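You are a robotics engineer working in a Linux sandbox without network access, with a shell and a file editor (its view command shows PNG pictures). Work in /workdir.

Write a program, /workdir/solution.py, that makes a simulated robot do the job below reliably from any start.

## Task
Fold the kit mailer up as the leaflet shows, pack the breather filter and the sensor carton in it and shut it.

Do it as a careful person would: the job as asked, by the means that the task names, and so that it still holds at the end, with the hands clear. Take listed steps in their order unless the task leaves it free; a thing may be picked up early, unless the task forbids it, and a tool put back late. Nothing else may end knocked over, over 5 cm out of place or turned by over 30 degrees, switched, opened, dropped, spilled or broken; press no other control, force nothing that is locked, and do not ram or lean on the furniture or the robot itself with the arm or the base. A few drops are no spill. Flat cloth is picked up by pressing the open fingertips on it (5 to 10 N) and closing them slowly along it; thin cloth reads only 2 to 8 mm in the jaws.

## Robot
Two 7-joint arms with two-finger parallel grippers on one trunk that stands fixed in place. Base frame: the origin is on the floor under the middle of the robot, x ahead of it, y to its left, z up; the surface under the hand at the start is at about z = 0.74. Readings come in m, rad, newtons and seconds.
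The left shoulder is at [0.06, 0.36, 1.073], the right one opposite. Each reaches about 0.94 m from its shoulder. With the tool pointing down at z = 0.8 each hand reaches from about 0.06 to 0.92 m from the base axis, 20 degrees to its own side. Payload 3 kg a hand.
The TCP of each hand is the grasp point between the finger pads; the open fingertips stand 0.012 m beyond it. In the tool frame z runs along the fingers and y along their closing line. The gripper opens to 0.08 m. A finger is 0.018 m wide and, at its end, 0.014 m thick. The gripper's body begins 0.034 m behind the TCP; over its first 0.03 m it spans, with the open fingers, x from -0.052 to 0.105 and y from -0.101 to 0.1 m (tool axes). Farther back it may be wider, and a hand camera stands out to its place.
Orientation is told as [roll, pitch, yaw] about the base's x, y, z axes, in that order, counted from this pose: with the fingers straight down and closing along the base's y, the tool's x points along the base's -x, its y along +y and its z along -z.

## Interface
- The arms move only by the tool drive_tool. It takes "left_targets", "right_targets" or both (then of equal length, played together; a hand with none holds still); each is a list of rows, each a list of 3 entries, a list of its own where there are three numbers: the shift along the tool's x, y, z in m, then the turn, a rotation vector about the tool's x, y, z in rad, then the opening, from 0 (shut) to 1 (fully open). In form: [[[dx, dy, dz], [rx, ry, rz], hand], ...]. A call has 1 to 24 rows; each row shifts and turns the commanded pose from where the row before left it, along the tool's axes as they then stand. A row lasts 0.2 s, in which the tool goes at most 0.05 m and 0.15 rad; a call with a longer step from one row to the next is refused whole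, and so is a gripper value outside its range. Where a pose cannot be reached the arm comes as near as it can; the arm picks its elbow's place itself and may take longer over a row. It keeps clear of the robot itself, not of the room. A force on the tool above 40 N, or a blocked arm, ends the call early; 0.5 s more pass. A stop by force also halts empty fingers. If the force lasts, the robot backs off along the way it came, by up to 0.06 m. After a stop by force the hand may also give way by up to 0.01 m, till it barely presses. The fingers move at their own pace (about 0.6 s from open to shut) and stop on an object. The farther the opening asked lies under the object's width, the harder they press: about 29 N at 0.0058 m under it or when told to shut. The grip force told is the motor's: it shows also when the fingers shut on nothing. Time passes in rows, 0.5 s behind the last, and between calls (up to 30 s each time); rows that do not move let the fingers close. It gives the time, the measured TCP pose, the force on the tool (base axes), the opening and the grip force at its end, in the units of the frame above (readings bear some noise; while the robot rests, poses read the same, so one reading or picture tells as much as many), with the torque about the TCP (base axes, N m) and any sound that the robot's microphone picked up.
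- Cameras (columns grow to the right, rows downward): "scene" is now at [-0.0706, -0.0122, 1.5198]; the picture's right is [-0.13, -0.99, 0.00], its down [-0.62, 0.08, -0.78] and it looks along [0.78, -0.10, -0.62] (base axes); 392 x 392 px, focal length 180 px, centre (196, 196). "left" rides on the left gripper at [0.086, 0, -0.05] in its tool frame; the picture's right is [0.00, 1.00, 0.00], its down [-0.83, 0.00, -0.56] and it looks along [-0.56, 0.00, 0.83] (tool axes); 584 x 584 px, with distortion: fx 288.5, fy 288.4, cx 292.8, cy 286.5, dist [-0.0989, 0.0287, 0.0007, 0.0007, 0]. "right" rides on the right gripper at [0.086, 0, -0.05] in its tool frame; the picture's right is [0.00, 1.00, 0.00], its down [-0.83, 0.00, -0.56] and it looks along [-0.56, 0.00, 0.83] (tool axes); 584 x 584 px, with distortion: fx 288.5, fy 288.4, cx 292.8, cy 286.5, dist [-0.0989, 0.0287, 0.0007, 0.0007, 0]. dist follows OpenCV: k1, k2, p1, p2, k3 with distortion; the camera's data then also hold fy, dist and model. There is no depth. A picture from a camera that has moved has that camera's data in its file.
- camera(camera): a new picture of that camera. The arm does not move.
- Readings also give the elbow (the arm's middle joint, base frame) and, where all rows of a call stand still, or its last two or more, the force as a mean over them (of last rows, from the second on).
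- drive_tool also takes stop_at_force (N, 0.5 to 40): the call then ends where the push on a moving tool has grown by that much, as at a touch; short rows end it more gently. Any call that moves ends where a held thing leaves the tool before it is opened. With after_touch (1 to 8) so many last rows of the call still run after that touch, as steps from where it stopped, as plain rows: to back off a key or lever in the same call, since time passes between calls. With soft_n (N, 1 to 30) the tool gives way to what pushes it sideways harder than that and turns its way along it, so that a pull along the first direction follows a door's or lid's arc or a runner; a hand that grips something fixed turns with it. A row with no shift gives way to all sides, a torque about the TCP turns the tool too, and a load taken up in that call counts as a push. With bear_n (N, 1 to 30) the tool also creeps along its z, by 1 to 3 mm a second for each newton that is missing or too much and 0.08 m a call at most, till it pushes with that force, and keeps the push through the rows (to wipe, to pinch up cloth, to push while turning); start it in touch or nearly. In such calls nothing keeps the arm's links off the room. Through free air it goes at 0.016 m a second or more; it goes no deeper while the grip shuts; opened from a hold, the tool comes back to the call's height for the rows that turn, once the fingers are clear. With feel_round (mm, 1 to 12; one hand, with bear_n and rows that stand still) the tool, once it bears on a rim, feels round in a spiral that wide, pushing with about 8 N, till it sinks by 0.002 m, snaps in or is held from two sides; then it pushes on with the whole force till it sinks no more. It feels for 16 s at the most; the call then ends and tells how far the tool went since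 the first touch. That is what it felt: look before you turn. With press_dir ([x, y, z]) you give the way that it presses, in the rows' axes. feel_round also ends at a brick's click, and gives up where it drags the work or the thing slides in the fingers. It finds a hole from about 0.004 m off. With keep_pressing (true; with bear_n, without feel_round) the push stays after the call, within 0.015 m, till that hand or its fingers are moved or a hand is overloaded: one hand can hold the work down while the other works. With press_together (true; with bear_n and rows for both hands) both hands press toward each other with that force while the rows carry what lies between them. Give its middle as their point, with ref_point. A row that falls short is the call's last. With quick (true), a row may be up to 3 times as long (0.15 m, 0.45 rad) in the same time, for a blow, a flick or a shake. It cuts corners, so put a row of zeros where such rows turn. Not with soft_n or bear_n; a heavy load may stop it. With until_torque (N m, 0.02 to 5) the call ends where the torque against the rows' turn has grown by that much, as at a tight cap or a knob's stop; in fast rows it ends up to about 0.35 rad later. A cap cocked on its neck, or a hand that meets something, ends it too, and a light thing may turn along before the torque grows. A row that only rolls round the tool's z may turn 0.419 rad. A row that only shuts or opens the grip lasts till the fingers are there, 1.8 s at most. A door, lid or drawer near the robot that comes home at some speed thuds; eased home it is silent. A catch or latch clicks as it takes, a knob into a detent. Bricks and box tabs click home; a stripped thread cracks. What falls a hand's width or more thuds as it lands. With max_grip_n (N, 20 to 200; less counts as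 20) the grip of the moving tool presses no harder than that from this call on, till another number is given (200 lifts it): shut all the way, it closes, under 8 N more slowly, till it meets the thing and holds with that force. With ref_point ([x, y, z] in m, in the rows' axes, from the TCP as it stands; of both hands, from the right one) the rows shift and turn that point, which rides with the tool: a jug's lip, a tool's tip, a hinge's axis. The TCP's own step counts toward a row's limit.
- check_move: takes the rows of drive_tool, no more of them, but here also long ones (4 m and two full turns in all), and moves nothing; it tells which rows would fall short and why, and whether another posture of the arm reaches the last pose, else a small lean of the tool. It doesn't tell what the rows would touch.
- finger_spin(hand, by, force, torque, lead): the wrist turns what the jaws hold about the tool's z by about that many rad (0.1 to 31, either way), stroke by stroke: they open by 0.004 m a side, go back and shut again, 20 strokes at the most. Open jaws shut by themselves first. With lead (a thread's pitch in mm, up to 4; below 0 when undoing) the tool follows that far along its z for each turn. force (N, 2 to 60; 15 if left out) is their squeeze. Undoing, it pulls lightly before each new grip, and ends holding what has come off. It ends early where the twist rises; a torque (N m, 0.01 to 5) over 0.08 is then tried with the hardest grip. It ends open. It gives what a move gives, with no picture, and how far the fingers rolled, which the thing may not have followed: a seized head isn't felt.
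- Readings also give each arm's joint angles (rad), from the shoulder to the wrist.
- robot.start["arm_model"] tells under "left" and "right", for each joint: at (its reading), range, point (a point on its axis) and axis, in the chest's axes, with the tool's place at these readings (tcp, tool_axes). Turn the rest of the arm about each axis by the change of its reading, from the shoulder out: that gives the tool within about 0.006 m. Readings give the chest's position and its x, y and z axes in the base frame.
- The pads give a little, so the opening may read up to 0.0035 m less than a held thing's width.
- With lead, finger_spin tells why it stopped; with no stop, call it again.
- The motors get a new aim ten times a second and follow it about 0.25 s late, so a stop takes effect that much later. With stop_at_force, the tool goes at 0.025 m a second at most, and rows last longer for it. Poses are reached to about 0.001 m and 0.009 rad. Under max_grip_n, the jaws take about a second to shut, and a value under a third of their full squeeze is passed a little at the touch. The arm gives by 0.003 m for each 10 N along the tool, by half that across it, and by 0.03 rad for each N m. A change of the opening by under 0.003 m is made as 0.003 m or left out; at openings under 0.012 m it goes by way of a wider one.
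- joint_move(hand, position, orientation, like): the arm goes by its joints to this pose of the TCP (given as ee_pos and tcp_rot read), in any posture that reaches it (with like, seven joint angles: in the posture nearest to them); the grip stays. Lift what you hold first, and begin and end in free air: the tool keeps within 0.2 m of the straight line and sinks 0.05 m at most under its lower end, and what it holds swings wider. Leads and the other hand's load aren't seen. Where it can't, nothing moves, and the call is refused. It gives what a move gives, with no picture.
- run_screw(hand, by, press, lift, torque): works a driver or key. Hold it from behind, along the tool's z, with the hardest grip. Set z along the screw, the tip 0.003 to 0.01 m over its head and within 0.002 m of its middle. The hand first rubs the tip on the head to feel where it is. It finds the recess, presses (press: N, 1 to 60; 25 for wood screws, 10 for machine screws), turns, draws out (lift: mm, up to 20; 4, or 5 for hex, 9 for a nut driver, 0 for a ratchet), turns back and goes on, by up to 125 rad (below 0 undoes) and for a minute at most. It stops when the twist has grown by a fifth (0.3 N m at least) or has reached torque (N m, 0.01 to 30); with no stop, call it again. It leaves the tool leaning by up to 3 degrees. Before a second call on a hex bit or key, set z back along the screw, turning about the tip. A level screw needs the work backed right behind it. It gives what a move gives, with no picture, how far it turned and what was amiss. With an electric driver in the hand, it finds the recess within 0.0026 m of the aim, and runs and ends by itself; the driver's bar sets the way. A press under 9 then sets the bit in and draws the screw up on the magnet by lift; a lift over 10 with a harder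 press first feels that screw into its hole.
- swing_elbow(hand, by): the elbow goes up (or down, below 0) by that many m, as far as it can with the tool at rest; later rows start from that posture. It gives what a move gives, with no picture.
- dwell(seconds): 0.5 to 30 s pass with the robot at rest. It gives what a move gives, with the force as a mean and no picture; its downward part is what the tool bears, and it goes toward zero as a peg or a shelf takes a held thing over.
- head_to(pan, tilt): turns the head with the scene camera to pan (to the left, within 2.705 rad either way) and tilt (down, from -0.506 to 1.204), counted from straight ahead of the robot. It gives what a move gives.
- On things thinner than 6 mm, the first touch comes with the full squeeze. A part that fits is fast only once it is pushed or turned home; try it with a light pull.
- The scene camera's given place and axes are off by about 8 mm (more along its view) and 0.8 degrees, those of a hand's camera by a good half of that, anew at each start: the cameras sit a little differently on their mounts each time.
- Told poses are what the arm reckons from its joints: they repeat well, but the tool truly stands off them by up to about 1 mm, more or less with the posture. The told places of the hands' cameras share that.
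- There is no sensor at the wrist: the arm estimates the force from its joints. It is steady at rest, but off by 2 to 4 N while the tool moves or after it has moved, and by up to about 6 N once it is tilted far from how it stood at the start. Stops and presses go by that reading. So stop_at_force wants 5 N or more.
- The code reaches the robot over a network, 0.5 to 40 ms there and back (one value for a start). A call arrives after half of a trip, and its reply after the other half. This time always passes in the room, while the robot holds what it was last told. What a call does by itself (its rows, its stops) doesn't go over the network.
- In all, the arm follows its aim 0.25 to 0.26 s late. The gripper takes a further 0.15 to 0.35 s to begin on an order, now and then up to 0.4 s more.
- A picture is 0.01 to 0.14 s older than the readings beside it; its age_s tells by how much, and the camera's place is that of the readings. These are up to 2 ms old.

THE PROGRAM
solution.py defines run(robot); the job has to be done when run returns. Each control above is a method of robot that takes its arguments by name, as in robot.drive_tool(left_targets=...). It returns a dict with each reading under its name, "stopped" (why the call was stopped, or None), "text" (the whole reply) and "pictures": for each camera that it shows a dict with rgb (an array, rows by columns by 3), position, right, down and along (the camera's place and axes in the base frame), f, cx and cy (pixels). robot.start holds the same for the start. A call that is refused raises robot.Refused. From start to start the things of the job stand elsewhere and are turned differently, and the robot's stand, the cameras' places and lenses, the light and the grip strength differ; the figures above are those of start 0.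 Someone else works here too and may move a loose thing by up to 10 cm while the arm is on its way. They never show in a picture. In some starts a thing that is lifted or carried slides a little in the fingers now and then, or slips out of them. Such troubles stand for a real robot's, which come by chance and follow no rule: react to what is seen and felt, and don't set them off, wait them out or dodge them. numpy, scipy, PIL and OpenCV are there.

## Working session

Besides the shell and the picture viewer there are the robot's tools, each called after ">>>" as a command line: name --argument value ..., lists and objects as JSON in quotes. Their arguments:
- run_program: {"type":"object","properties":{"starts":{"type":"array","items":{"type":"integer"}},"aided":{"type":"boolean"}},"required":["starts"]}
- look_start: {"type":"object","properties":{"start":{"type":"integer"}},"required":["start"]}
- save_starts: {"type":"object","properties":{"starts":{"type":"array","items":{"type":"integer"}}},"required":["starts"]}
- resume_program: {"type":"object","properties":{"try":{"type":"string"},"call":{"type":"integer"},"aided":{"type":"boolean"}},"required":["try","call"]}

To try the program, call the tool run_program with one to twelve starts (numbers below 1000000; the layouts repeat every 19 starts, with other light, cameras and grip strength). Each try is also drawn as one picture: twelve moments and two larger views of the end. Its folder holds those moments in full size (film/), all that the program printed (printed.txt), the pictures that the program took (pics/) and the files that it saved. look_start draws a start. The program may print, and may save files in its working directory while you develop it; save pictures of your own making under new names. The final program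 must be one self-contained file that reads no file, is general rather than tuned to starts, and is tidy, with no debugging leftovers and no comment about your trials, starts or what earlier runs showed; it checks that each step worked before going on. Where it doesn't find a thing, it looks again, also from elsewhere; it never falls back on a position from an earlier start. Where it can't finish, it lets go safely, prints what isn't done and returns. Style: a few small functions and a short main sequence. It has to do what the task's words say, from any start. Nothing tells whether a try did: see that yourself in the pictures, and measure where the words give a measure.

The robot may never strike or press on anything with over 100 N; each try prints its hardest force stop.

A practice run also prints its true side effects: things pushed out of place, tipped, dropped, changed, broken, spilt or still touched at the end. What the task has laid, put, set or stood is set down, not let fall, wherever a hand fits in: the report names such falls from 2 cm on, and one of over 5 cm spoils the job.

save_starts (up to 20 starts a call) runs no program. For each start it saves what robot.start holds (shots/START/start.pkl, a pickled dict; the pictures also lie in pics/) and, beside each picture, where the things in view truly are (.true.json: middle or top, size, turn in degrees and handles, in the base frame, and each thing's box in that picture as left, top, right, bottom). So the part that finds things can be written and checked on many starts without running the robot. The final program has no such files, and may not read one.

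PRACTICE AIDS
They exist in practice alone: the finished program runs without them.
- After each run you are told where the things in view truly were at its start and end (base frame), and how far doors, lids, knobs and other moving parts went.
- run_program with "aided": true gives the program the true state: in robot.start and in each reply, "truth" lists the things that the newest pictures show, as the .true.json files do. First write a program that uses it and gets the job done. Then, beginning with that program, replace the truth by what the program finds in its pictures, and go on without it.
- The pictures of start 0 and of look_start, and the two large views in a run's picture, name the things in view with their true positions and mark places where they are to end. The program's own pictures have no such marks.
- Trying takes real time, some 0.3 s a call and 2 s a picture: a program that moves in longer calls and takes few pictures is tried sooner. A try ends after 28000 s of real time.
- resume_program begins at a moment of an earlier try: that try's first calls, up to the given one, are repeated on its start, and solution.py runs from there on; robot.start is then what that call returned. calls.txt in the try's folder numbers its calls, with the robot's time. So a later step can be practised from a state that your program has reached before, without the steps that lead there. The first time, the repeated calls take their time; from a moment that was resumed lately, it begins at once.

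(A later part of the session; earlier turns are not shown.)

View /tmp/o.png

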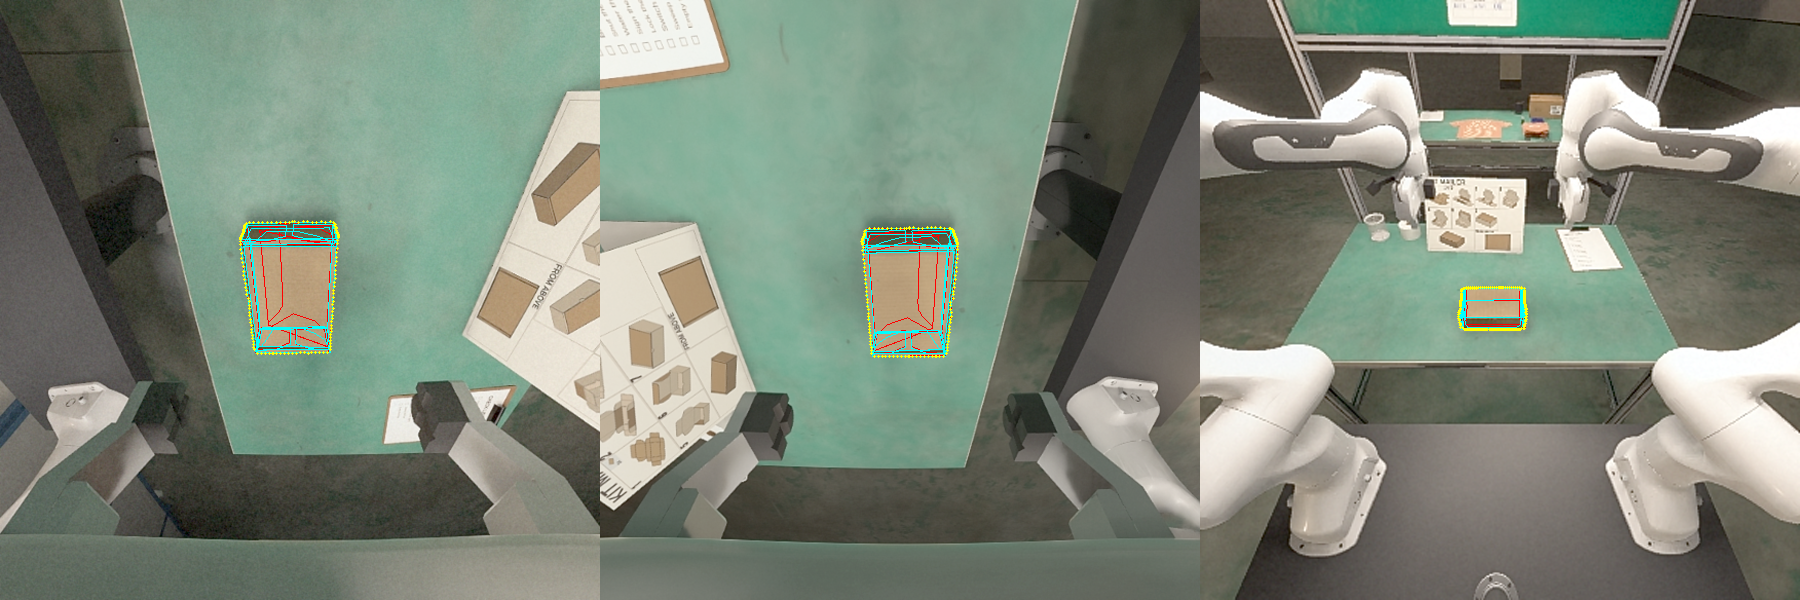

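```bash
cd /workdir && ls && cat mk2 && wc -l src/*.py && cat src/a_geometry.py src/b_arms.py
```

```text
dev
lg
mk
mk2
pics
runs
shots
sm
solution.py
src
start0
#!/usr/bin/env python3
"""mk2 [final] [last=N] [retry] [from=RUN:step] [v=word,word]"""
import sys,glob,base64,pickle,ast
a=dict((x.split('=',1)+[True])[:2] for x in sys.argv[1:])
s=''.join(open(f).read() for f in sorted(glob.glob('/workdir/src/*.py')))
if 'final' not in a:
    state=None
    if 'from' in a:
        r,k=a['from'].split(':'); raw=open(glob.glob(f'/workdir/runs/{r}*/state{k}.pkl')[0],'rb').read(); state=base64.b64encode(raw).decode(); print('resume at call',pickle.loads(raw)['n'])
    s+=open('/workdir/dev/hook.py').read()+f"STATE={state!r}\nLAST={int(a.get('last',99))}\nRETRY={'retry' in a}\nCHUNK={a.get('chunk','').split(',')!r}\nVERBOSE=lambda step: any(w in step for w in {str(a.get('v','#')).split(',')!r})\n"
    if 'extra' in a: s+=open(a['extra']).read()
ast.parse(s); open('/workdir/solution.py','w').write(s)
  130 src/a_geometry.py
  125 src/b_arms.py
  195 src/c_eyes.py
  182 src/d_job.py
  424 src/e_folding.py
   62 src/f_main.py
 1118 total
"""Fold the kit mailer, pack the filter and the carton in it and shut it.

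Lengths are in mm and angles in degrees.  The steps are written in the mailer's own frame: its origin is
on the table under the middle of the floor panel, x leads toward the lid, y to the left and z up.
"""
import re

import cv2
import numpy as np
from scipy.optimize import least_squares
from scipy.spatial.transform import Rotation


class Failed(Exception):
    """A step did not work and could not be put right."""


# ---------------------------------------------------------------- geometry

def V(*numbers):
    return np.array(numbers, float)


def rot(axis, angle):
    return Rotation.from_euler(axis, angle, degrees=True).as_matrix()


def sin(angle):
    return np.sin(np.radians(angle))


def cos(angle):
    return np.cos(np.radians(angle))


def bearing(x, y):
    return np.degrees(np.arctan2(y, x))


def blend(at, stations, *rows):
    """Each row's value between its stations."""
    return [np.interp(at, stations, row) for row in rows]


TABLE = 740.0
UP = V(0, 0, 1)
HANDS = ('left', 'right')
SIDE = {'left': 1, 'right': -1}
OTHER = {'left': 'right', 'right': 'left'}
DOWN = np.diag([-1.0, 1.0, -1.0])                           # fingers down, closing along y
ACROSS = {h: rot('z', -90 * SIDE[h]) @ DOWN for h in HANDS}  # fingers down, closing along x, camera outward
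TIP = 12                                                    # the fingertips' reach beyond the TCP
FINGER = 14                                                 # a fingertip's thickness
CARD = 3
CREASE_X, EAR_Y, WALL_Y, WING_Y = 66.4, 105.0, 108.2, 97.0  # creases of the flat blank
LID_X, FLAP_X, END_X = 129.4, 259.0, 315.0


def blank_panels():
    """Each panel's parent, a point of its crease, the way it leads from there and its outline, lying flat."""
    def mirrored(*half):
        return list(half) + [(x, -y) for x, y in half[::-1]]

    panels = {
        'floor': (None, None, None, mirrored((-CREASE_X, WALL_Y), (CREASE_X, WALL_Y))),
        'front': ('floor', (-CREASE_X, 0), (-1, 0), mirrored((-CREASE_X, EAR_Y), (-LID_X, EAR_Y))),
        'back': ('floor', (CREASE_X, 0), (1, 0), mirrored((CREASE_X, EAR_Y), (LID_X, EAR_Y))),
        'lid': ('back', (LID_X, 0), (1, 0), mirrored((LID_X, WING_Y), (FLAP_X, WING_Y))),
        'flap': ('lid', (FLAP_X, 0), (1, 0), mirrored((FLAP_X, 92), (296, 92), (310, 86), (END_X, 72))),
    }
    ear = [(68, EAR_Y), (68, 166), (111, 166), (125, 140), (127, EAR_Y)]
    for hand, s in SIDE.items():
        for name, parent, outline in (
                ('front ear', 'front', [(-x, y) for x, y in ear]),
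                ('back ear', 'back', ear),
                ('outer', 'floor', [(-66, WALL_Y), (-66, 171.2), (66, 171.2), (66, WALL_Y)]),
                ('top', hand + ' outer', [(-66, 171.2), (-63, 178.2), (63, 178.2), (66, 171.2)]),
                ('inner', hand + ' top', [(-63, 178.2), (-60.5, 238), (60.5, 238), (63, 178.2)]),
                ('wing', 'lid', [(131, WING_Y), (137, 115), (157, 134), (185, 150), (233, 150), (251, WING_Y)])):
            panels[f'{hand} {name}'] = (parent, (0, s * outline[0][1]), (0, s), [(x, s * y) for x, y in outline])
    return panels


PANELS = blank_panels()


def folded(panel, points, angles):
    """Where points of a panel, given on the flat blank, are when the creases stand at these angles."""
    points = np.array(points, float)
    while panel != 'floor':
        parent, crease, way, _ = PANELS[panel]
        if angles.get(panel):
            centre = V(*crease, CARD / 2)
            turn = Rotation.from_rotvec(V(way[1], -way[0], 0) * np.radians(angles[panel]))
            points = (points - centre) @ turn.as_matrix().T + centre
        panel = parent
    return points


def to_base(place, points):
    """From the frame of a mailer at place (x, y, turn) to the robot's base frame."""
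    return np.asarray(points, float) @ rot('z', place[2]).T + V(place[0], place[1], TABLE)


def from_base(place, points):
    return (np.asarray(points, float) - V(place[0], place[1], TABLE)) @ rot('z', place[2])


def pose(point, axes, opening=None, at=(0, 0, TIP)):
    """The hand's pose with its own point `at` on `point`; with no opening given the fingers stay."""
    return V(*point) - axes @ V(*at), axes, opening


def shifted(old, by):
    return old[0] + V(*by), old[1], old[2]


def raised_to(height, old):
    """The pose lifted, if need be, till fingers, body and camera are that high above the table."""
    point, axes, opening = old
    parts = (((0, 0, 3), (9, opening / 2 + FINGER, 9)), ((0, 0, -20), (10, opening / 2 + 26, 14)),
             ((0, 0, -73), (22, 102, 39)), ((90, 0, -68), (17, 13, 17)))
    lowest = point[2] + min(axes[2] @ centre - np.abs(axes[2]) @ size for centre, size in parts)
    return shifted(old, UP * max(0, height - lowest))


def arc(crease, way, radius, angle):
    """A point of a panel that has swung up from the table by that angle."""
    return V(*crease, CARD / 2) + radius * (V(*way, 0) * cos(angle) + UP * sin(angle))


# ---------------------------------------------------------------- arms

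ELBOW_OUT = [-1.74, 0.85, 1.73, 2.41, -0.95, 1.15, -0.98]  # a posture that keeps the forearm off the lid


class Arms:
    """Moves the hands through poses given in the mailer's frame."""

    def __init__(self, robot):
        self.robot = robot
        self.reading = dict(robot.start)
        self.place = V(0, 0, 0)
        self.clicks = 0
        self.aim = {h: (*self.measured(h), min(self.width(h), 80)) for h in HANDS}

    def call(self, control, **arguments):
        reply = getattr(self.robot, control)(**arguments)
        self.reading.update(reply)
        self.clicks += sum(line.count('click') for line in reply['text'].splitlines() if line.startswith('heard'))
        return reply

    def measured(self, hand):
        axes = Rotation.from_euler('xyz', self.reading[hand + '_tcp_rot']).as_matrix() @ DOWN
        return V(*self.reading[hand + '_ee_pos']) * 1e3, axes

    def width(self, hand):
        return self.reading[hand + '_gripper_width'] * 1e3

    def force(self, hand):
        return V(*self.reading[hand + '_wrist_force']) @ rot('z', self.place[2])

    def pose(self, hand):
        point, axes, opening = self.aim[hand]
        return from_base(self.place, point), rot('z', -self.place[2]) @ axes, opening

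    def height(self, hand):
        """How high the fingertips really are above the table."""
        point, axes = self.measured(hand)
        return point[2] + TIP * axes[2, 2] - TABLE

    def settle(self, hand):
        """Count on from where the hand really is."""
        self.aim[hand] = (*self.measured(hand), self.aim[hand][2])

    def plan(self, paths, step, turn):
        """Rows for each hand, and for each row the number of the pose that it leads to."""
        rows, leads_to = {h: [] for h in paths}, []
        for number, poses in enumerate(zip(*paths.values())):
            legs = {}
            for hand, (point, axes, opening) in zip(paths, poses):
                start, start_axes, held = self.aim[hand]
                self.aim[hand] = (point, axes, held if opening is None else opening)
                legs[hand] = (start_axes, point - start, Rotation.from_matrix(start_axes.T @ axes).as_rotvec())
            count = max(1, *(int(np.ceil(max(np.linalg.norm(shift) / step, np.degrees(np.linalg.norm(spin)) / turn) - 1e-6))
                             for _, shift, spin in legs.values()))
            for hand, (axes, shift, spin) in legs.items():
                for k in range(count):
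                    now = axes @ Rotation.from_rotvec(spin * k / count).as_matrix()
                    rows[hand].append([(shift @ now / count / 1e3).tolist(), (spin / count).tolist(), self.aim[hand][2] / 80])
            leads_to += [number] * count
        return rows, leads_to

    def drive(self, paths, step, turn, **options):
        """Returns None, or the number of the pose on the way to which the robot stopped."""
        rows, leads_to = self.plan(paths, step, turn)
        for first in range(0, len(leads_to), 24):
            reply = self.call('drive_tool', **{h + '_targets': rows[h][first:first + 24] for h in paths}, **options)
            if reply['stopped']:
                row = re.search(r'in row (\d+)', reply['text'])
                return leads_to[min(first + (int(row[1]) - 1 if row else 0), len(leads_to) - 1)]
        return None

    def in_base(self, path):
        return [(to_base(self.place, point), rot('z', self.place[2]) @ axes, opening)
                for point, axes, opening in (path if isinstance(path, list) else [path])]

    def move_both(self, paths, step=40, turn=7.5):
        """Lead the hands through their poses, at most `step` mm and `turn` degrees a row; go on after a stop."""
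        paths = {hand: self.in_base(path) for hand, path in paths.items()}
        for _ in range(3):
            count = len(next(iter(paths.values())))
            stopped_at = self.drive(paths, step, turn)
            if stopped_at is None:
                if all(np.linalg.norm(self.measured(h)[0] - self.aim[h][0]) < 18 for h in paths):
                    return
                break
            paths = {h: paths[h][stopped_at:] if h in paths else [self.aim[h]] * (count - stopped_at) for h in HANDS}
            for hand in HANDS:
                self.settle(hand)
        raise Failed('a hand did not get to its place')

    def move(self, hand, path, step=40, turn=7.5):
        self.move_both({hand: path}, step, turn)

    def attempt(self, hand, path, step=40, **options):
        """Like move, but a stop (a touch, or a thing that slips out) ends it; tells whether it went through."""
        if self.drive({hand: self.in_base(path)}, step, 7.5, **options) is None:
            return True
        self.settle(hand)
        return False

    def nudge(self, hand, by, step=15):
        self.move(hand, shifted(self.pose(hand), by), step)

    def grip(self, hand, opening, **options):
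        self.attempt(hand, (*self.pose(hand)[:2], opening), **options)

    def pinch(self, hand, layers=1):
        """Shut the jaws and make sure that so many layers of card lie between them."""
        self.grip(hand, 0)
        if abs(self.width(hand) - layers * CARD) > 1.8:
            raise Failed('the jaws missed the card')

    def wait(self, seconds):
        self.call('dwell', seconds=seconds)

    def home(self, *hands):
        """Out to the side, with the elbow swung outward."""
        points = {hand: V(520, 400 * SIDE[hand], TABLE + 260) for hand in hands}
        self.drive({hand: [(points[hand], self.aim[hand][1], None)] for hand in hands}, 45, 8)
        for hand in hands:
            self.call('joint_move', hand=hand, position=(points[hand] / 1e3).tolist(), like=ELBOW_OUT,
                      orientation=Rotation.from_matrix(ACROSS[hand] @ DOWN.T).as_euler('xyz').tolist())
            self.settle(hand)
```

```bash
cd /workdir && cat src/c_eyes.py
```

```text
# ---------------------------------------------------------------- pictures

class View:
    """A picture, its camera, and its pixels sorted by colour."""

    def __init__(self, camera, picture):
        self.camera = camera
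        self.position = V(*picture['position']) * 1e3
        self.axes = np.array([picture['right'], picture['down'], picture['along']]).T
        self.focal = V(picture['f'], picture.get('fy', picture['f']))
        self.centre = V(picture['cx'], picture['cy']) - 0.5
        lens = np.vstack([np.c_[np.diag(self.focal), self.centre], UP])
        straight = cv2.undistort(picture['rgb'].astype('f4'), lens, V(*picture.get('dist', np.zeros(5))))
        smooth = cv2.GaussianBlur(straight, (0, 0), 0.6)
        self.redness = smooth[..., 0] - smooth[..., 1]
        red, green, blue = np.log(smooth + 6).transpose(2, 0, 1)
        self.warmth = red - green
        self.blueness = blue - green - np.median((blue - green)[self.warmth <= np.percentile(self.warmth, 15)])
        self.card = np.float32((self.warmth - self.blueness > 0.15) & (self.warmth > -0.05))
        self.table = np.float32((self.warmth < -0.08) & (self.blueness < 0.16))
        self.blue = np.float32((self.blueness > 0.18) & (self.blueness - self.warmth > 0.4))

    def project(self, points, mount):
        """Pixels of points in the base frame; mount says how the camera sits off its told place and axes."""
        local = ((points - self.position) @ self.axes - mount[:3]) @ Rotation.from_rotvec(np.radians(mount[3:])).as_matrix()
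        return np.clip(local[..., :2] / np.maximum(local[..., 2:], 1), -3, 3) * self.focal + self.centre


def sample(image, pixels):
    pixels = pixels.astype('f4')
    return cv2.remap(image, pixels[..., 0], pixels[..., 1], cv2.INTER_LINEAR)


def rim(outline):
    """Points along a panel's outline on both its faces, and the outline's direction at each."""
    points, ways = [], []
    for a, b in zip(np.array(outline, float), np.roll(outline, -1, 0)):
        length = np.linalg.norm(b - a)
        count = max(1, round(length / 7))
        points += [a + (b - a) * (k + 0.5) / count for k in range(count)]
        ways += [V(*(b - a) / length, 0)] * count
    return np.array([[(x, y, z) for x, y in points] for z in (0, CARD)]), np.array(ways)


RIMS = {name: rim(panel[3]) for name, panel in PANELS.items()}
CORNERS = {name: np.array([(x, y, z) for x, y in panel[3] for z in (0, CARD)]) for name, panel in PANELS.items()}
PLACE = ('x', 'y', 'turn')
ITEMS = {'filter': (40, (48, 40)), 'carton': (28, (45, 28))}  # height; width as it stands, and fallen over


class Mailer(dict):
    """What is known of the mailer: its place, the angles of its creases, and how the cameras sit."""

    def __missing__(self, key):
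        return 0

    def place(self):
        return V(*(self[key] for key in PLACE))

    def holds(self, spots):
        """Whether these x and y of the base frame lie over the floor panel."""
        return (np.abs((spots - self.place()[:2]) @ rot('z', self['turn'])[:2, :2]) < (CREASE_X - 4, WALL_Y - 10)).all(-1)

    def mount(self, camera):
        return V(*(self[camera, k] for k in range(6)))

    def pixels(self, view, panel, points):
        return view.project(to_base(self.place(), folded(panel, points, self)), self.mount(view.camera))

    def silhouette(self, view, zoom=1):
        mask = np.zeros([zoom * size for size in view.card.shape], np.uint8)
        for panel in PANELS:
            corners = self.pixels(view, panel, CORNERS[panel]) * zoom
            cv2.fillConvexPoly(mask, cv2.convexHull((corners * 16).round().astype('i4')), 1, shift=4)
        return mask

    def edges(self, view, reach):
        """The outline's points that stand against the table, each with the pixel where the card ends."""
        mask, found = self.silhouette(view, 5), []
        offsets = np.arange(-reach - 3, reach + 3.1, 0.5)
        for panel, (faces, ways) in RIMS.items():
            pixels = self.pixels(view, panel, faces)
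            normals = (self.pixels(view, panel, faces[0] + ways) - pixels[0]) @ [[0, 1], [-1, 0]]
            normals /= np.linalg.norm(normals, axis=1, keepdims=True) + 1e-9
            normals *= np.sign(((pixels.mean(0) - pixels.mean((0, 1))) * normals).sum(1))[:, None]
            outer = (pixels * normals).sum(2).argmax(0), np.arange(len(ways))
            lines = pixels[outer][:, None] + offsets[:, None] * normals[:, None]
            drop = -np.diff(sample(view.redness, lines))
            ends = (sample(view.card, lines)[:, :-11] > 0.5) & (sample(view.table, lines)[:, 11:] > 0.5)
            score = drop[:, 5:-5] * ends
            best = score.argmax(1) + 5
            free = ~sample(mask, 5 * lines[:, offsets > 0]).any(1)
            for k in np.flatnonzero(free & (score.max(1) > 1)):
                near = slice(best[k] - 3, best[k] + 4)
                offset = np.average(offsets[near] + 0.25, weights=np.maximum(drop[k, near], 0))
                found.append((panel, faces[outer][k], normals[k], pixels[outer][k] + offset * normals[k]))
        groups = {panel: [edge[1:] for edge in found if edge[0] == panel] for panel in PANELS}
        return [(view, panel, *map(np.array, zip(*group))) for panel, group in groups.items() if group]

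    def fit(self, views, spreads, reaches=(14, 7, 4, 3)):
        """Refine the figures named in spreads on the outline; returns how many of its points then agree."""
        keys, prior = list(spreads), V(*(self[key] for key in spreads))

        def misfit(values):
            self.update(zip(keys, values))
            gaps = [((self.pixels(view, panel, points) - seen) * normals).sum(1)
                    for view, panel, points, normals, seen in edges]
            return np.concatenate(gaps + [(values - prior) / V(*spreads.values())])

        values = prior
        for reach in reaches:
            edges = [edge for view in views for edge in self.edges(view, reach if view.camera != 'scene' else max(2, reach // 3))]
            values = least_squares(misfit, values + 1e-3, loss='cauchy', f_scale=reach / 5, x_scale=V(*spreads.values()), max_nfev=12).x
            gaps = misfit(values)[:-len(keys)]
        return int((np.abs(gaps) < 1).sum())

    def overlap(self, views):
        """How much card, less table, the silhouette covers."""
        return sum(int(view.card[mask].sum()) - int(view.table[mask].sum())
                   for view in views for mask in [self.silhouette(view) > 0])

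    def scan(self, views, key, span):
        """Change one figure, by up to span either way, if that plainly suits the pictures better."""
        now = self[key]
        self[key] = now + max(np.linspace(-span, span, 13),
                              key=lambda by: Mailer({**self, key: now + by}).overlap(views) - 60 * abs(by / span) ** 0.5)

    def locate(self, views, creases):
        """Fit the place and these creases from several first guesses; returns how well the best fit agrees."""
        guesses = [Mailer(self)]
        for spans in ((12,), (30, 10), (90, 30, 10)):
            guesses.append(Mailer(self))
            for span in spans:
                for key in (*creases, *PLACE):
                    guesses[-1].scan(views, key, span / 3 if key == 'turn' else span)
        spreads = {'x': 15, 'y': 15, 'turn': 5, **dict.fromkeys(creases, 8)}
        scores = [guess.fit(views, spreads, (14, 7, 4, 3) if guess is guesses[0] else (6, 4, 3)) for guess in guesses]
        best = np.argmax([score + guess.overlap(views) / 10 for score, guess in zip(scores, guesses)])
        self.update(guesses[best])
        return scores[best]

    def from_above(self, view, colour, height, grid):
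        """A colour class of the picture, laid on the plane at that height; grid holds x and y in the base frame."""
        return sample(colour, view.project(np.dstack([*grid, np.full(grid[0].shape, TABLE + height)]), self.mount(view.camera)))


def find_blank(mailer, view):
    """Lay the flat blank's shape, turned all ways, over the card that the scene camera sees."""
    cell = 4
    grid = np.mgrid[-150:1250:cell, -750:750:cell]
    card = mailer.from_above(view, view.card, CARD, grid)
    best = (-np.inf,)
    for turn in range(-120, 240, 3):
        shape = np.zeros((171, 171), np.uint8)
        for panel in PANELS:
            outline = (CORNERS[panel] @ rot('z', turn).T)[::2, 1::-1] / cell + 85
            cv2.fillPoly(shape, [(outline * 16).astype('i4')], 1, shift=4)
        margin = cv2.dilate(shape, np.ones((11, 11))) - shape
        _, score, _, (column, row) = cv2.minMaxLoc(cv2.matchTemplate(card, (shape - 1.0 * margin).astype('f4'), cv2.TM_CCORR))
        best = max(best, (score / shape.sum(), *grid[:, row + 85, column + 85], turn))
    mailer.update(zip(PLACE, best[1:]))
    return best[0] > 0.6


def near_edge(mailer, views):
    """The x of the table's near edge: where, coming from the robot, the green begins."""
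    grid = np.mgrid[100:520:1, -400:400:10]
    green = sum(mailer.from_above(view, view.table, 0, grid).mean(1) for view in views)
    return 100 + 20 + np.correlate(green, np.repeat([-1, 1], 20)).argmax()


def find_items(mailer, view):
    """The blue things in a hand camera's picture, by name: x, y, the turn of the long side, and the width."""
    grid = np.mgrid[240:1000:1.5, -580:580:1.5]
    in_tray = mailer.holds(np.dstack(grid)) & (mailer['left inner'] > 80)
    found = {}
    for name, (height, widths) in ITEMS.items():
        blueness = mailer.from_above(view, view.blueness, height, grid)
        blue = (mailer.from_above(view, view.blue, height, grid) > 0.5) | (in_tray & (blueness > 0.08))
        if name == 'filter':
            blue &= blueness > 0.42
        elif found:
            blue &= np.linalg.norm(np.dstack(grid) - found['filter'][:2], axis=2) > 48
        blue = cv2.morphologyEx(blue.astype('u1'), cv2.MORPH_OPEN, np.ones((2, 2)))
        count, blobs = cv2.connectedComponents(cv2.dilate(blue, np.ones((27, 27))))
        for cells in sorted(((blobs == k) & (blue > 0) for k in range(1, count)), key=np.sum):
            (x, y), (a, b), turn = cv2.minAreaRect(grid[:, cells].T.astype('f4'))
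            length, width, turn = (a, b, turn) if a > b else (b, a, turn + 90)
            if 22 < width < 75 and 40 < length < 115 and (np.percentile(blueness[cells], 90) > 0.45) == (name == 'filter'):
                upright_filter = name == 'filter' and cells.sum() * 1.5 ** 2 > 1400
                width = widths[0] if upright_filter else min(widths, key=lambda known: abs(known - width))
                found[name] = V(x, y, 0 if upright_filter else turn, width)
    return found
```

```bash
cd /workdir && cat src/d_job.py src/f_main.py dev/hook.py
```

```text
# ---------------------------------------------------------------- looking

BASE = V(0, 0, 0)


class Job:
    """The arms and all that has been seen."""

    def __init__(self, robot):
        self.arms = Arms(robot)
        self.mailer = Mailer()
        self.items = {}
        self.edge = None
        self.holder = None

    def view(self, camera):
        return View(camera, self.arms.call('camera', camera=camera)['pictures'][camera])

    def views_from(self, poses):
        """Bring these hands to rest at their poses and take their pictures."""
        self.arms.move_both({hand: [there, there] for hand, there in poses.items()})
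        return [self.view(hand) for hand in poses]

    def look(self, *creases):
        """Measure the mailer's place and these creases with the free hands; later poses count from that place."""
        mailer, arms = self.mailer, self.arms
        hands = [hand for hand in HANDS if hand != self.holder]
        for x in (30, -40, 100):
            arms.place = V(*mailer.place()[:2], np.clip(mailer['turn'], -20, 20))
            views = self.views_from({h: pose((x, 190 * SIDE[h], 380), ACROSS[h], 80) for h in hands}) + [self.view('scene')]
            seen = Mailer(mailer)
            if seen.locate(views, creases) > 100:
                mailer.update(seen)
                arms.place = mailer.place()
                return views
        raise Failed('the mailer cannot be made out')

    def expect(self, least, **angles):
        """Look at creases that should now stand at these angles, and fail if one stands under `least`."""
        self.mailer.update(angles)
        self.look(*angles)
        for crease in least:
            if self.mailer[crease] < least[crease]:
                raise Failed(f'the {crease} crease stands at {self.mailer[crease]:.0f} degrees')

    def look_at_item(self, name):
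        """Find an item from straight above, searching the table if it is not where it was; returns the hand."""
        arms = self.arms
        arms.place = BASE
        spots = [(x, y) for y in (250, -250, 450, -450) for x in (650, 400)]
        if name in self.items:
            spots = [self.items[name][:2]] + sorted(spots, key=lambda spot: np.linalg.norm(spot - self.items[name][:2]))
        for _ in range(10):
            if not spots:
                break
            x, y = spots.pop(0)
            hand = 'left' if y > 0 else 'right'
            if abs(arms.pose(OTHER[hand])[0][1] - y) < 300:
                arms.home(OTHER[hand])
            point = within_reach(hand, V(x, y - 86 * SIDE[hand], 290))
            view, = self.views_from({hand: pose(point, ACROSS[hand], 80)})
            seen = find_items(self.mailer, view).get(name)
            if seen is not None:
                self.items[name] = seen
                if np.linalg.norm(seen[:2] - (x, y)) < 35:
                    return hand
                spots.insert(0, seen[:2])
        raise Failed(f'the {name} cannot be found')


def from_shoulder(hand, point):
    return V(point[0] - 60, point[1] - 360 * SIDE[hand], 0)


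def within_reach(hand, point):
    way = from_shoulder(hand, point)
    return point - way * max(0, 1 - 700 / np.linalg.norm(way))


def survey(job):
    """Find the blank, the table's edge and the items, and true up the cameras on the blank's outline."""
    arms, mailer = job.arms, job.mailer
    for pan, tilt in ((0, 0.85), (0.25, 0.7), (-0.25, 0.7), (0, 1.0)):
        arms.home(*HANDS)
        arms.call('head_to', pan=pan, tilt=tilt)
        scene = job.view('scene')
        mailer.clear()
        if not find_blank(mailer, scene):
            continue
        x, y, _ = to_base(mailer.place(), (60, 0, 0))
        views = job.views_from({h: pose((x - 80, y + 160 * SIDE[h], 350), DOWN) for h in HANDS})
        views += job.views_from({h: pose((x + 20, y + 230 * SIDE[h], 350), ACROSS[h]) for h in HANDS})
        spreads = {'x': 20, 'y': 20, 'turn': 5}
        mailer.fit(views + [scene], spreads, (24, 12))
        for camera in HANDS + ('scene',):
            spreads.update({(camera, k): 6 if k < 3 else 0.6 for k in range(6)})
        mailer.fit(views + [scene], spreads)
        if all(Mailer(mailer).fit([view], {'x': 0.1}, (3,)) > 60 for view in views + [scene]):
            job.edge = near_edge(mailer, views[2:])
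            for view in views:
                job.items.update(find_items(mailer, view))
            return
    raise Failed('the blank cannot be made out')


# ---------------------------------------------------------------- carrying the items

GRIP_HEIGHT = 17.5


def holds(arms, hand, width):
    return arms.reading[hand + '_gripper_force'] > 3 and abs(arms.width(hand) - width) < 5


def pick_up(job, name, hand):
    """Grip an item lightly by its sides; returns the hand's axes that will hold it square to the robot."""
    arms, s = job.arms, SIDE[hand]
    x, y, turn, width = job.items[name]
    level = rot('z', s * ((s * turn + 130) % 180 - 130))
    way = from_shoulder(hand, (x, y))
    lean = rot('y', -np.clip((np.linalg.norm(way) - 720) / 5, 0, 18) * np.sign(way @ level[:, 0]))
    axes = level @ lean @ DOWN
    view, = job.views_from({hand: pose((x, y, 95), axes, 80)})
    seen = find_items(job.mailer, view).get(name)
    if seen is None or np.linalg.norm(seen[:2] - (x, y)) > 20:
        raise Failed(f'the {name} has been moved')
    grip = pose((x, y, GRIP_HEIGHT + CARD * job.mailer.holds(V(x, y))), axes, width + 26)
    if not arms.attempt(hand, grip, 10, stop_at_force=10):
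        raise Failed(f'the fingers met something at the {name}')
    arms.grip(hand, width - 3, max_grip_n=20)
    if not holds(arms, hand, width):
        raise Failed(f'the fingers missed the {name}')
    return lean @ DOWN


def set_down(job, name, hand, way, down):
    """Carry the held item along the way, lower it to its pose and let go of it."""
    arms, width = job.arms, job.items[name][3]
    arrived = arms.attempt(hand, way + [shifted(down, 9 * UP)], 25) and arms.attempt(hand, down, 1.5)
    job.items[name][:2] = arms.measured(hand)[0][:2]
    held = holds(arms, hand, width)
    if held and not arrived:
        arms.attempt(hand, shifted(arms.pose(hand), (GRIP_HEIGHT - arms.height(hand)) * UP), 5, stop_at_force=6)
    arms.grip(hand, width + 14, max_grip_n=200)
    arms.nudge(hand, (120 - arms.height(hand)) * UP, 30)
    if not (arrived and held):
        raise Failed(f'the {name} did not get to its place')


def stand_aside(job, name):
    """Stand an item out of the way of the blank and the hands, carrying it low."""
    hand = job.look_at_item(name)
    axes = pick_up(job, name, hand)
    spot = V(590, 430 * SIDE[hand])
    if any(np.linalg.norm(seen[:2] - spot) < 130 for other, seen in job.items.items() if other != name):
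        spot = V(460, 480 * SIDE[hand])
    down = pose((*spot, GRIP_HEIGHT), axes)
    set_down(job, name, hand, [shifted(job.arms.pose(hand), 14 * UP), shifted(down, 14 * UP)], down)
    job.arms.nudge(hand, 150 * UP, 40)


def pack(job, name):
    """Set an item on the mailer's floor, the filter to the left and the carton to the right."""
    arms, mailer = job.arms, job.mailer
    hand = job.look_at_item(name)
    axes = pick_up(job, name, hand)
    arms.place = mailer.place()
    start, y = arms.pose(hand), {'filter': 44, 'carton': -42}[name]
    way = [shifted(start, 75 * UP)]
    if abs(start[0][1]) > 290:
        beside = pose((-10, 290 * SIDE[hand], GRIP_HEIGHT + 14), axes)
        way = [shifted(start, 14 * UP), beside, pose((-10, 200 * SIDE[hand], 98), axes)]
    way += [pose((-10, y, 98), axes), pose((0, y, 88), axes)]
    set_down(job, name, hand, way, pose((0, y, GRIP_HEIGHT + CARD), axes))
    arms.move(hand, pose((-40, 290 * SIDE[hand], 150), DOWN))
    for view in job.look('lid'):
        seen = find_items(mailer, view).get(name) if view.camera == hand else None
        if seen is not None and np.linalg.norm(from_base(mailer.place(), (*seen[:2], TABLE)) - (0, y, 0)) < 25:
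            return
    raise Failed(f'the {name} is not seen in the mailer')


# ---------------------------------------------------------------- the job

STEPS = (
    ('find the blank', survey),
    ('stand the carton aside', stand_aside, 'carton'),
    ('stand the filter aside', stand_aside, 'filter'),
    ('raise the front wall', raise_front),
    ('lay the blank square', lay_square),
    ('raise the back wall', raise_back),
    ('fold the left ears', fold_ears, 'left'),
    ('fold the right ears', fold_ears, 'right'),
    ('lock the right side wall', lock_side, 'right', 2),
    ('lock the left side wall', lock_side, 'left', 4),
    ('let go of the tray', put_down),
    ('pack the carton', pack, 'carton'),
    ('pack the filter', pack, 'filter'),
    ('fold the left wing', fold_wing, 'left'),
    ('fold the right wing', fold_wing, 'right'),
    ('fold the flap', crease_flap),
    ('shut the lid', shut_lid),
)


def withdraw(job):
    """Let go of everything and take both hands out of the way."""
    arms = job.arms
    job.holder = None
    for hand in HANDS:
        arms.settle(hand)
        if arms.reading[hand + '_gripper_force'] > 3:
            arms.grip(hand, min(80, arms.width(hand) + 20), max_grip_n=200)
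        if arms.height(hand) < 270:
            start = arms.pose(hand)
            back = shifted(start, -70 * start[1][:, 2])
            arms.attempt(hand, [back, shifted(back, (0, 30 * SIDE[hand], max(0, 280 - back[0][2])))], 25)
    arms.home(*HANDS)


def perform(job, name, step, *arguments):
    """Do a step, starting it afresh when it fails; tells whether it is done."""
    for attempt in range(4):
        try:
            if attempt and job.edge:
                job.look(*(crease for crease in PANELS if crease in job.mailer))
            step(job, *arguments)
            return True
        except (Failed, job.arms.robot.Refused) as trouble:
            print(f'{name}: {trouble}')
            withdraw(job)
    return False


def run(robot):
    job = Job(robot)
    for number, step in enumerate(STEPS):
        if not perform(job, *step):
            print('Not done:', ', '.join(name for name, *_ in STEPS[number:]))
            return
    withdraw(job)
    print('The mailer is folded, packed and shut.')


# ================================================================ dev hook
import pickle, base64, inspect, time
np.set_printoptions(suppress=True, precision=1)
def log(*a):
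    with open('log.txt', 'a') as f: print(*a, file=f)
NAMES = {'front wall': 'front', 'back wall': 'back', 'lid': 'lid', 'tuck flap': 'flap'}
for _h in HANDS:
    NAMES.update({f'{_h} front ear': f'{_h} front ear', f'{_h} back ear': f'{_h} back ear', f'{_h} outer wall': f'{_h} outer', f'{_h} wall top': f'{_h} top', f'{_h} inner wall': f'{_h} inner', f'{_h} lid wing': f'{_h} wing'})
ab = lambda n: ''.join(w[0] for w in n.split()) if ' ' in n else n
class D: n = 0; A = {}; shown = {}; place = None; items = {}; pics = []; step = ''; told = V(0, 0, 0)
def digest(reply):
    T = reply.get('truth') or []
    if isinstance(T, dict): T = T['things']
    T = {t['name']: t for t in T}
    D.A.update({NAMES[n[11:]]: t['now'] for n, t in T.items() if 'now' in t and n[11:] in NAMES})
    for k, n in (('filter', 'breather filter'), ('carton', 'sensor carton')):
        if n in T: D.items[k] = V(*(V(*T[n]['centre']) * 1e3 - TABLE * UP), T[n]['yaw'], T[n]['tilt'])
    if 'kit mailer' in T:
        m = T['kit mailer']; th = m['yaw'] + 90; L = [((0, 0), m['centre'][:2])]
        for n, t in T.items():
            k = {'left outer wall': (0, 108.2), 'right outer wall': (0, -108.2), 'back wall': (66.4, 0), 'front wall': (-66.4, 0)}.get(n[11:])
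            if k: L.append((k, t['pivot'][:2]))
        A = np.array([a for a, _ in L], float); W = np.array([w for _, w in L]) * 1e3
        if len(L) > 2:
            a = A - A.mean(0); w = W - W.mean(0); th = bearing((a * w).sum(), (a[:, 0] * w[:, 1] - a[:, 1] * w[:, 0]).sum())
        D.place = V(*(W.mean(0) - rot('z', th)[:2, :2] @ A.mean(0)), th); D.tilt = m['tilt']
def dplace(a, b):
    d = a - b; d[2] = (d[2] + 180) % 360 - 180; return d
def caller():
    for f in inspect.stack()[2:]:
        if f.function not in ('move', 'move_both', 'drive', 'call', 'attempt', 'nudge', 'grip', 'pinch', 'wait', '_call', '_drive', '_chunked', '<listcomp>', '<dictcomp>', 'note'): return f'{f.function}:{f.lineno}'
_call0 = Arms.call
def _call(self, control, **kw):
    r = _call0(self, control, **kw); D.n += 1; digest(r)
    notes = [re.sub(r'\(the readings.*|; the commanded pose is now.*', '', l) for l in r['text'].split('\n') if re.match('heard|stopped|.* hand out of', l)]
    if notes: log(f'  {D.n} !', caller(), *[n[:150] for n in notes])
    if control == 'camera': D.pics.append((kw['camera'], r['pictures'][kw['camera']]))
    return r
Arms.call = _call
def _samples(poly):
    c = np.array(poly, np.float32); lo, hi = c.min(0), c.max(0)
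    pts = [(x, y) for x in np.arange(lo[0], hi[0], 10) for y in np.arange(lo[1], hi[1], 10) if cv2.pointPolygonTest(c, (float(x), float(y)), False) >= 0]
    for a, d in zip(c, np.roll(c, -1, 0)): pts += list(np.linspace(a, d, 2 + int(np.linalg.norm(d - a) / 5)))
    return np.c_[np.array(pts), np.full(len(pts), 1.5)]
SAMPLES = {n: _samples(v[3]) for n, v in PANELS.items()}
BOXES = {'body': ((0, 0, -73), (22, 102, 39)), 'link': ((0, 0, -160), (36, 36, 60)), 'cam': ((90, 0, -68), (17, 13, 17))}
_drive0 = Arms.drive
def _drive(self, paths, step, turn, **o):
    before = dict(self.aim); near = {}
    if D.place is not None and step > 14:
        names = list(SAMPLES); cloud = np.vstack([to_base(D.place, folded(n, SAMPLES[n], D.A)) for n in names]); owner = np.repeat(names, [len(SAMPLES[n]) for n in names])
        for h, path in paths.items():
            p0, R0, g = before[h]
            for p, R, g1 in path:
                g = g if g1 is None else g1
                rv = Rotation.from_matrix(R0.T @ R).as_rotvec(); m = 1 + int(max(np.linalg.norm(p - p0) / 20, np.linalg.norm(rv) / .15))
                for f in np.arange(1, m + 1) / m:
                    q = (cloud - p0 - f * (p - p0)) @ (R0 @ Rotation.from_rotvec(rv * f).as_matrix())
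                    for part, (c, e) in BOXES.items():
                        d = np.abs(q - c) - e; d = np.linalg.norm(np.maximum(d, 0), axis=1) + np.minimum(d.max(1), 0) - 1.5; i = d.argmin()
                        key = f'{h[0]}.{part}/{ab(owner[i])}'
                        if d[i] < near.get(key, 0): near[key] = d[i]
                p0, R0 = p, R
    out = _drive0(self, paths, step, turn, **o)
    ch = [f'{ab(n)}={a:.0f}' for n, a in D.A.items() if abs(a - D.shown.get(n, 0)) > 2.5]
    D.shown.update({n: a for n, a in D.A.items() if abs(a - D.shown.get(n, 0)) > 2.5})
    if D.place is not None and np.abs(dplace(D.place, D.told)).max() > 2:
        D.told = D.place; ch.append(f'@{D.place}' + (f' t{D.tilt}' if D.tilt > 1 else ''))
    F = [f'{h[0]}{from_base(self.place, self.measured(h)[0] + TIP * self.measured(h)[1][:, 2]).round()} F{self.force(h).round()}' + (f' w{self.width(h):.0f}/{self.reading[h + "_gripper_force"]:.0f}' if self.reading[h + '_gripper_force'] > 3 and self.width(h) > 1 else '') for h in HANDS if h in paths or np.linalg.norm(self.force(h)) > 20]
    if ch or near or VERBOSE(D.step) or any(np.linalg.norm(self.force(h)) > 32 for h in HANDS):
        log(f'  {D.n}', caller(), *ch, *F, *[f'NEAR {k} {d:.0f}' for k, d in near.items()])
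    return out
def _chunked(self, paths, step, turn, **o):
    n = len(next(iter(paths.values())))
    if not (CHUNK and caller().split(':')[0] in CHUNK and n > 3): return _drive(self, paths, step, turn, **o)
    for k in range(0, n, 2):
        out = _drive(self, {h: p[k:k + 2] for h, p in paths.items()}, step, turn, **o)
        if out is not None: return out + k
Arms.drive = _chunked
_look0 = Job.look
def _look(self, *creases):
    t = time.process_time(); before = dict(self.mailer)
    try: return _look0(self, *creases)
    finally:
        m = self.mailer
        log(f'  {D.n} LOOK', m.place(), 'err', dplace(m.place(), D.place) if D.place is not None else '', *[f"{ab(c)}={m[c]:.0f}({D.A.get(c, np.nan):.0f})" for c in creases], f'n={D.inliers} {time.process_time() - t:.0f}s')
        pickle.dump(dict(before=before, after=dict(m), creases=creases, pics=D.pics[-3 + bool(self.holder):], A=dict(D.A), place=D.place, items=dict(D.items)), open(f'look{D.n:03d}.pkl', 'wb'))
Job.look = _look
_locate0 = Mailer.locate
def _locate(self, *a, **k):
    D.inliers = _locate0(self, *a, **k); return D.inliers
Mailer.locate = _locate
_items0 = find_items
def find_items(mailer, view):
    r = _items0(mailer, view)
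    log(f'  {D.n} items', *[f'{k} {v} ' + (f'err{v[:2] - D.items[k][:2]} {(v[2] - D.items[k][3] + 90) % 180 - 90:.0f} z{D.items[k][2]:.0f}' if k in D.items else '') for k, v in r.items()])
    pickle.dump(dict(mailer=dict(mailer), pic=[p for p in D.pics[-6:] if np.allclose(V(*p[1]['position']) * 1e3, view.position)][-1], items=dict(D.items)), open(f'item{D.n:03d}_{view.camera}_{int(view.position[0])}.pkl', 'wb'))
    return r
_withdraw0 = withdraw
def withdraw(job):
    log(f'  {D.n} WITHDRAW')
    if not RETRY and D.step != 'end':
        job.view('scene'); raise SystemExit
    _withdraw0(job)
def print(*a, file=None, _p=print):
    if file is None: log('PRINT', *a)
    _p(*a, file=file)
def run(robot):
    job = Job(robot); first = 0; digest(robot.start)
    if STATE:
        S = pickle.loads(base64.b64decode(STATE)); first = S['first']; D.n = S['n']; D.A = {**S['A'], **D.A}; D.shown = dict(D.A)
        job.mailer.update(S['mailer']); job.items, job.edge, job.holder = S['items'], S['edge'], S['holder']; job.arms.aim, job.arms.place, job.arms.clicks = S['aim'], S['place'], S.get('clicks', 0)
    try:
        for number in range(first, len(STEPS)):
            D.step = STEPS[number][0]
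            log(f'== {number} {D.step} call {D.n} t={job.arms.reading["clock"]:.0f}', *([f'edge {job.edge} err', dplace(job.mailer.place(), D.place) if D.place is not None else job.mailer.place()] if number == 1 else []))
            pickle.dump(dict(first=number, n=D.n, A=D.A, mailer=dict(job.mailer), items=job.items, edge=job.edge, holder=job.holder, clicks=job.arms.clicks, aim=job.arms.aim, place=job.arms.place), open(f'state{number}.pkl', 'wb'))
            if number == LAST: return
            if not perform(job, *STEPS[number]): log('GAVE UP'); return
        D.step = 'end'; withdraw(job); job.view('scene')
        log('DONE', job.arms.reading['clock'], {ab(k): round(v) for k, v in D.A.items()}, D.items)
    except SystemExit: pass
```

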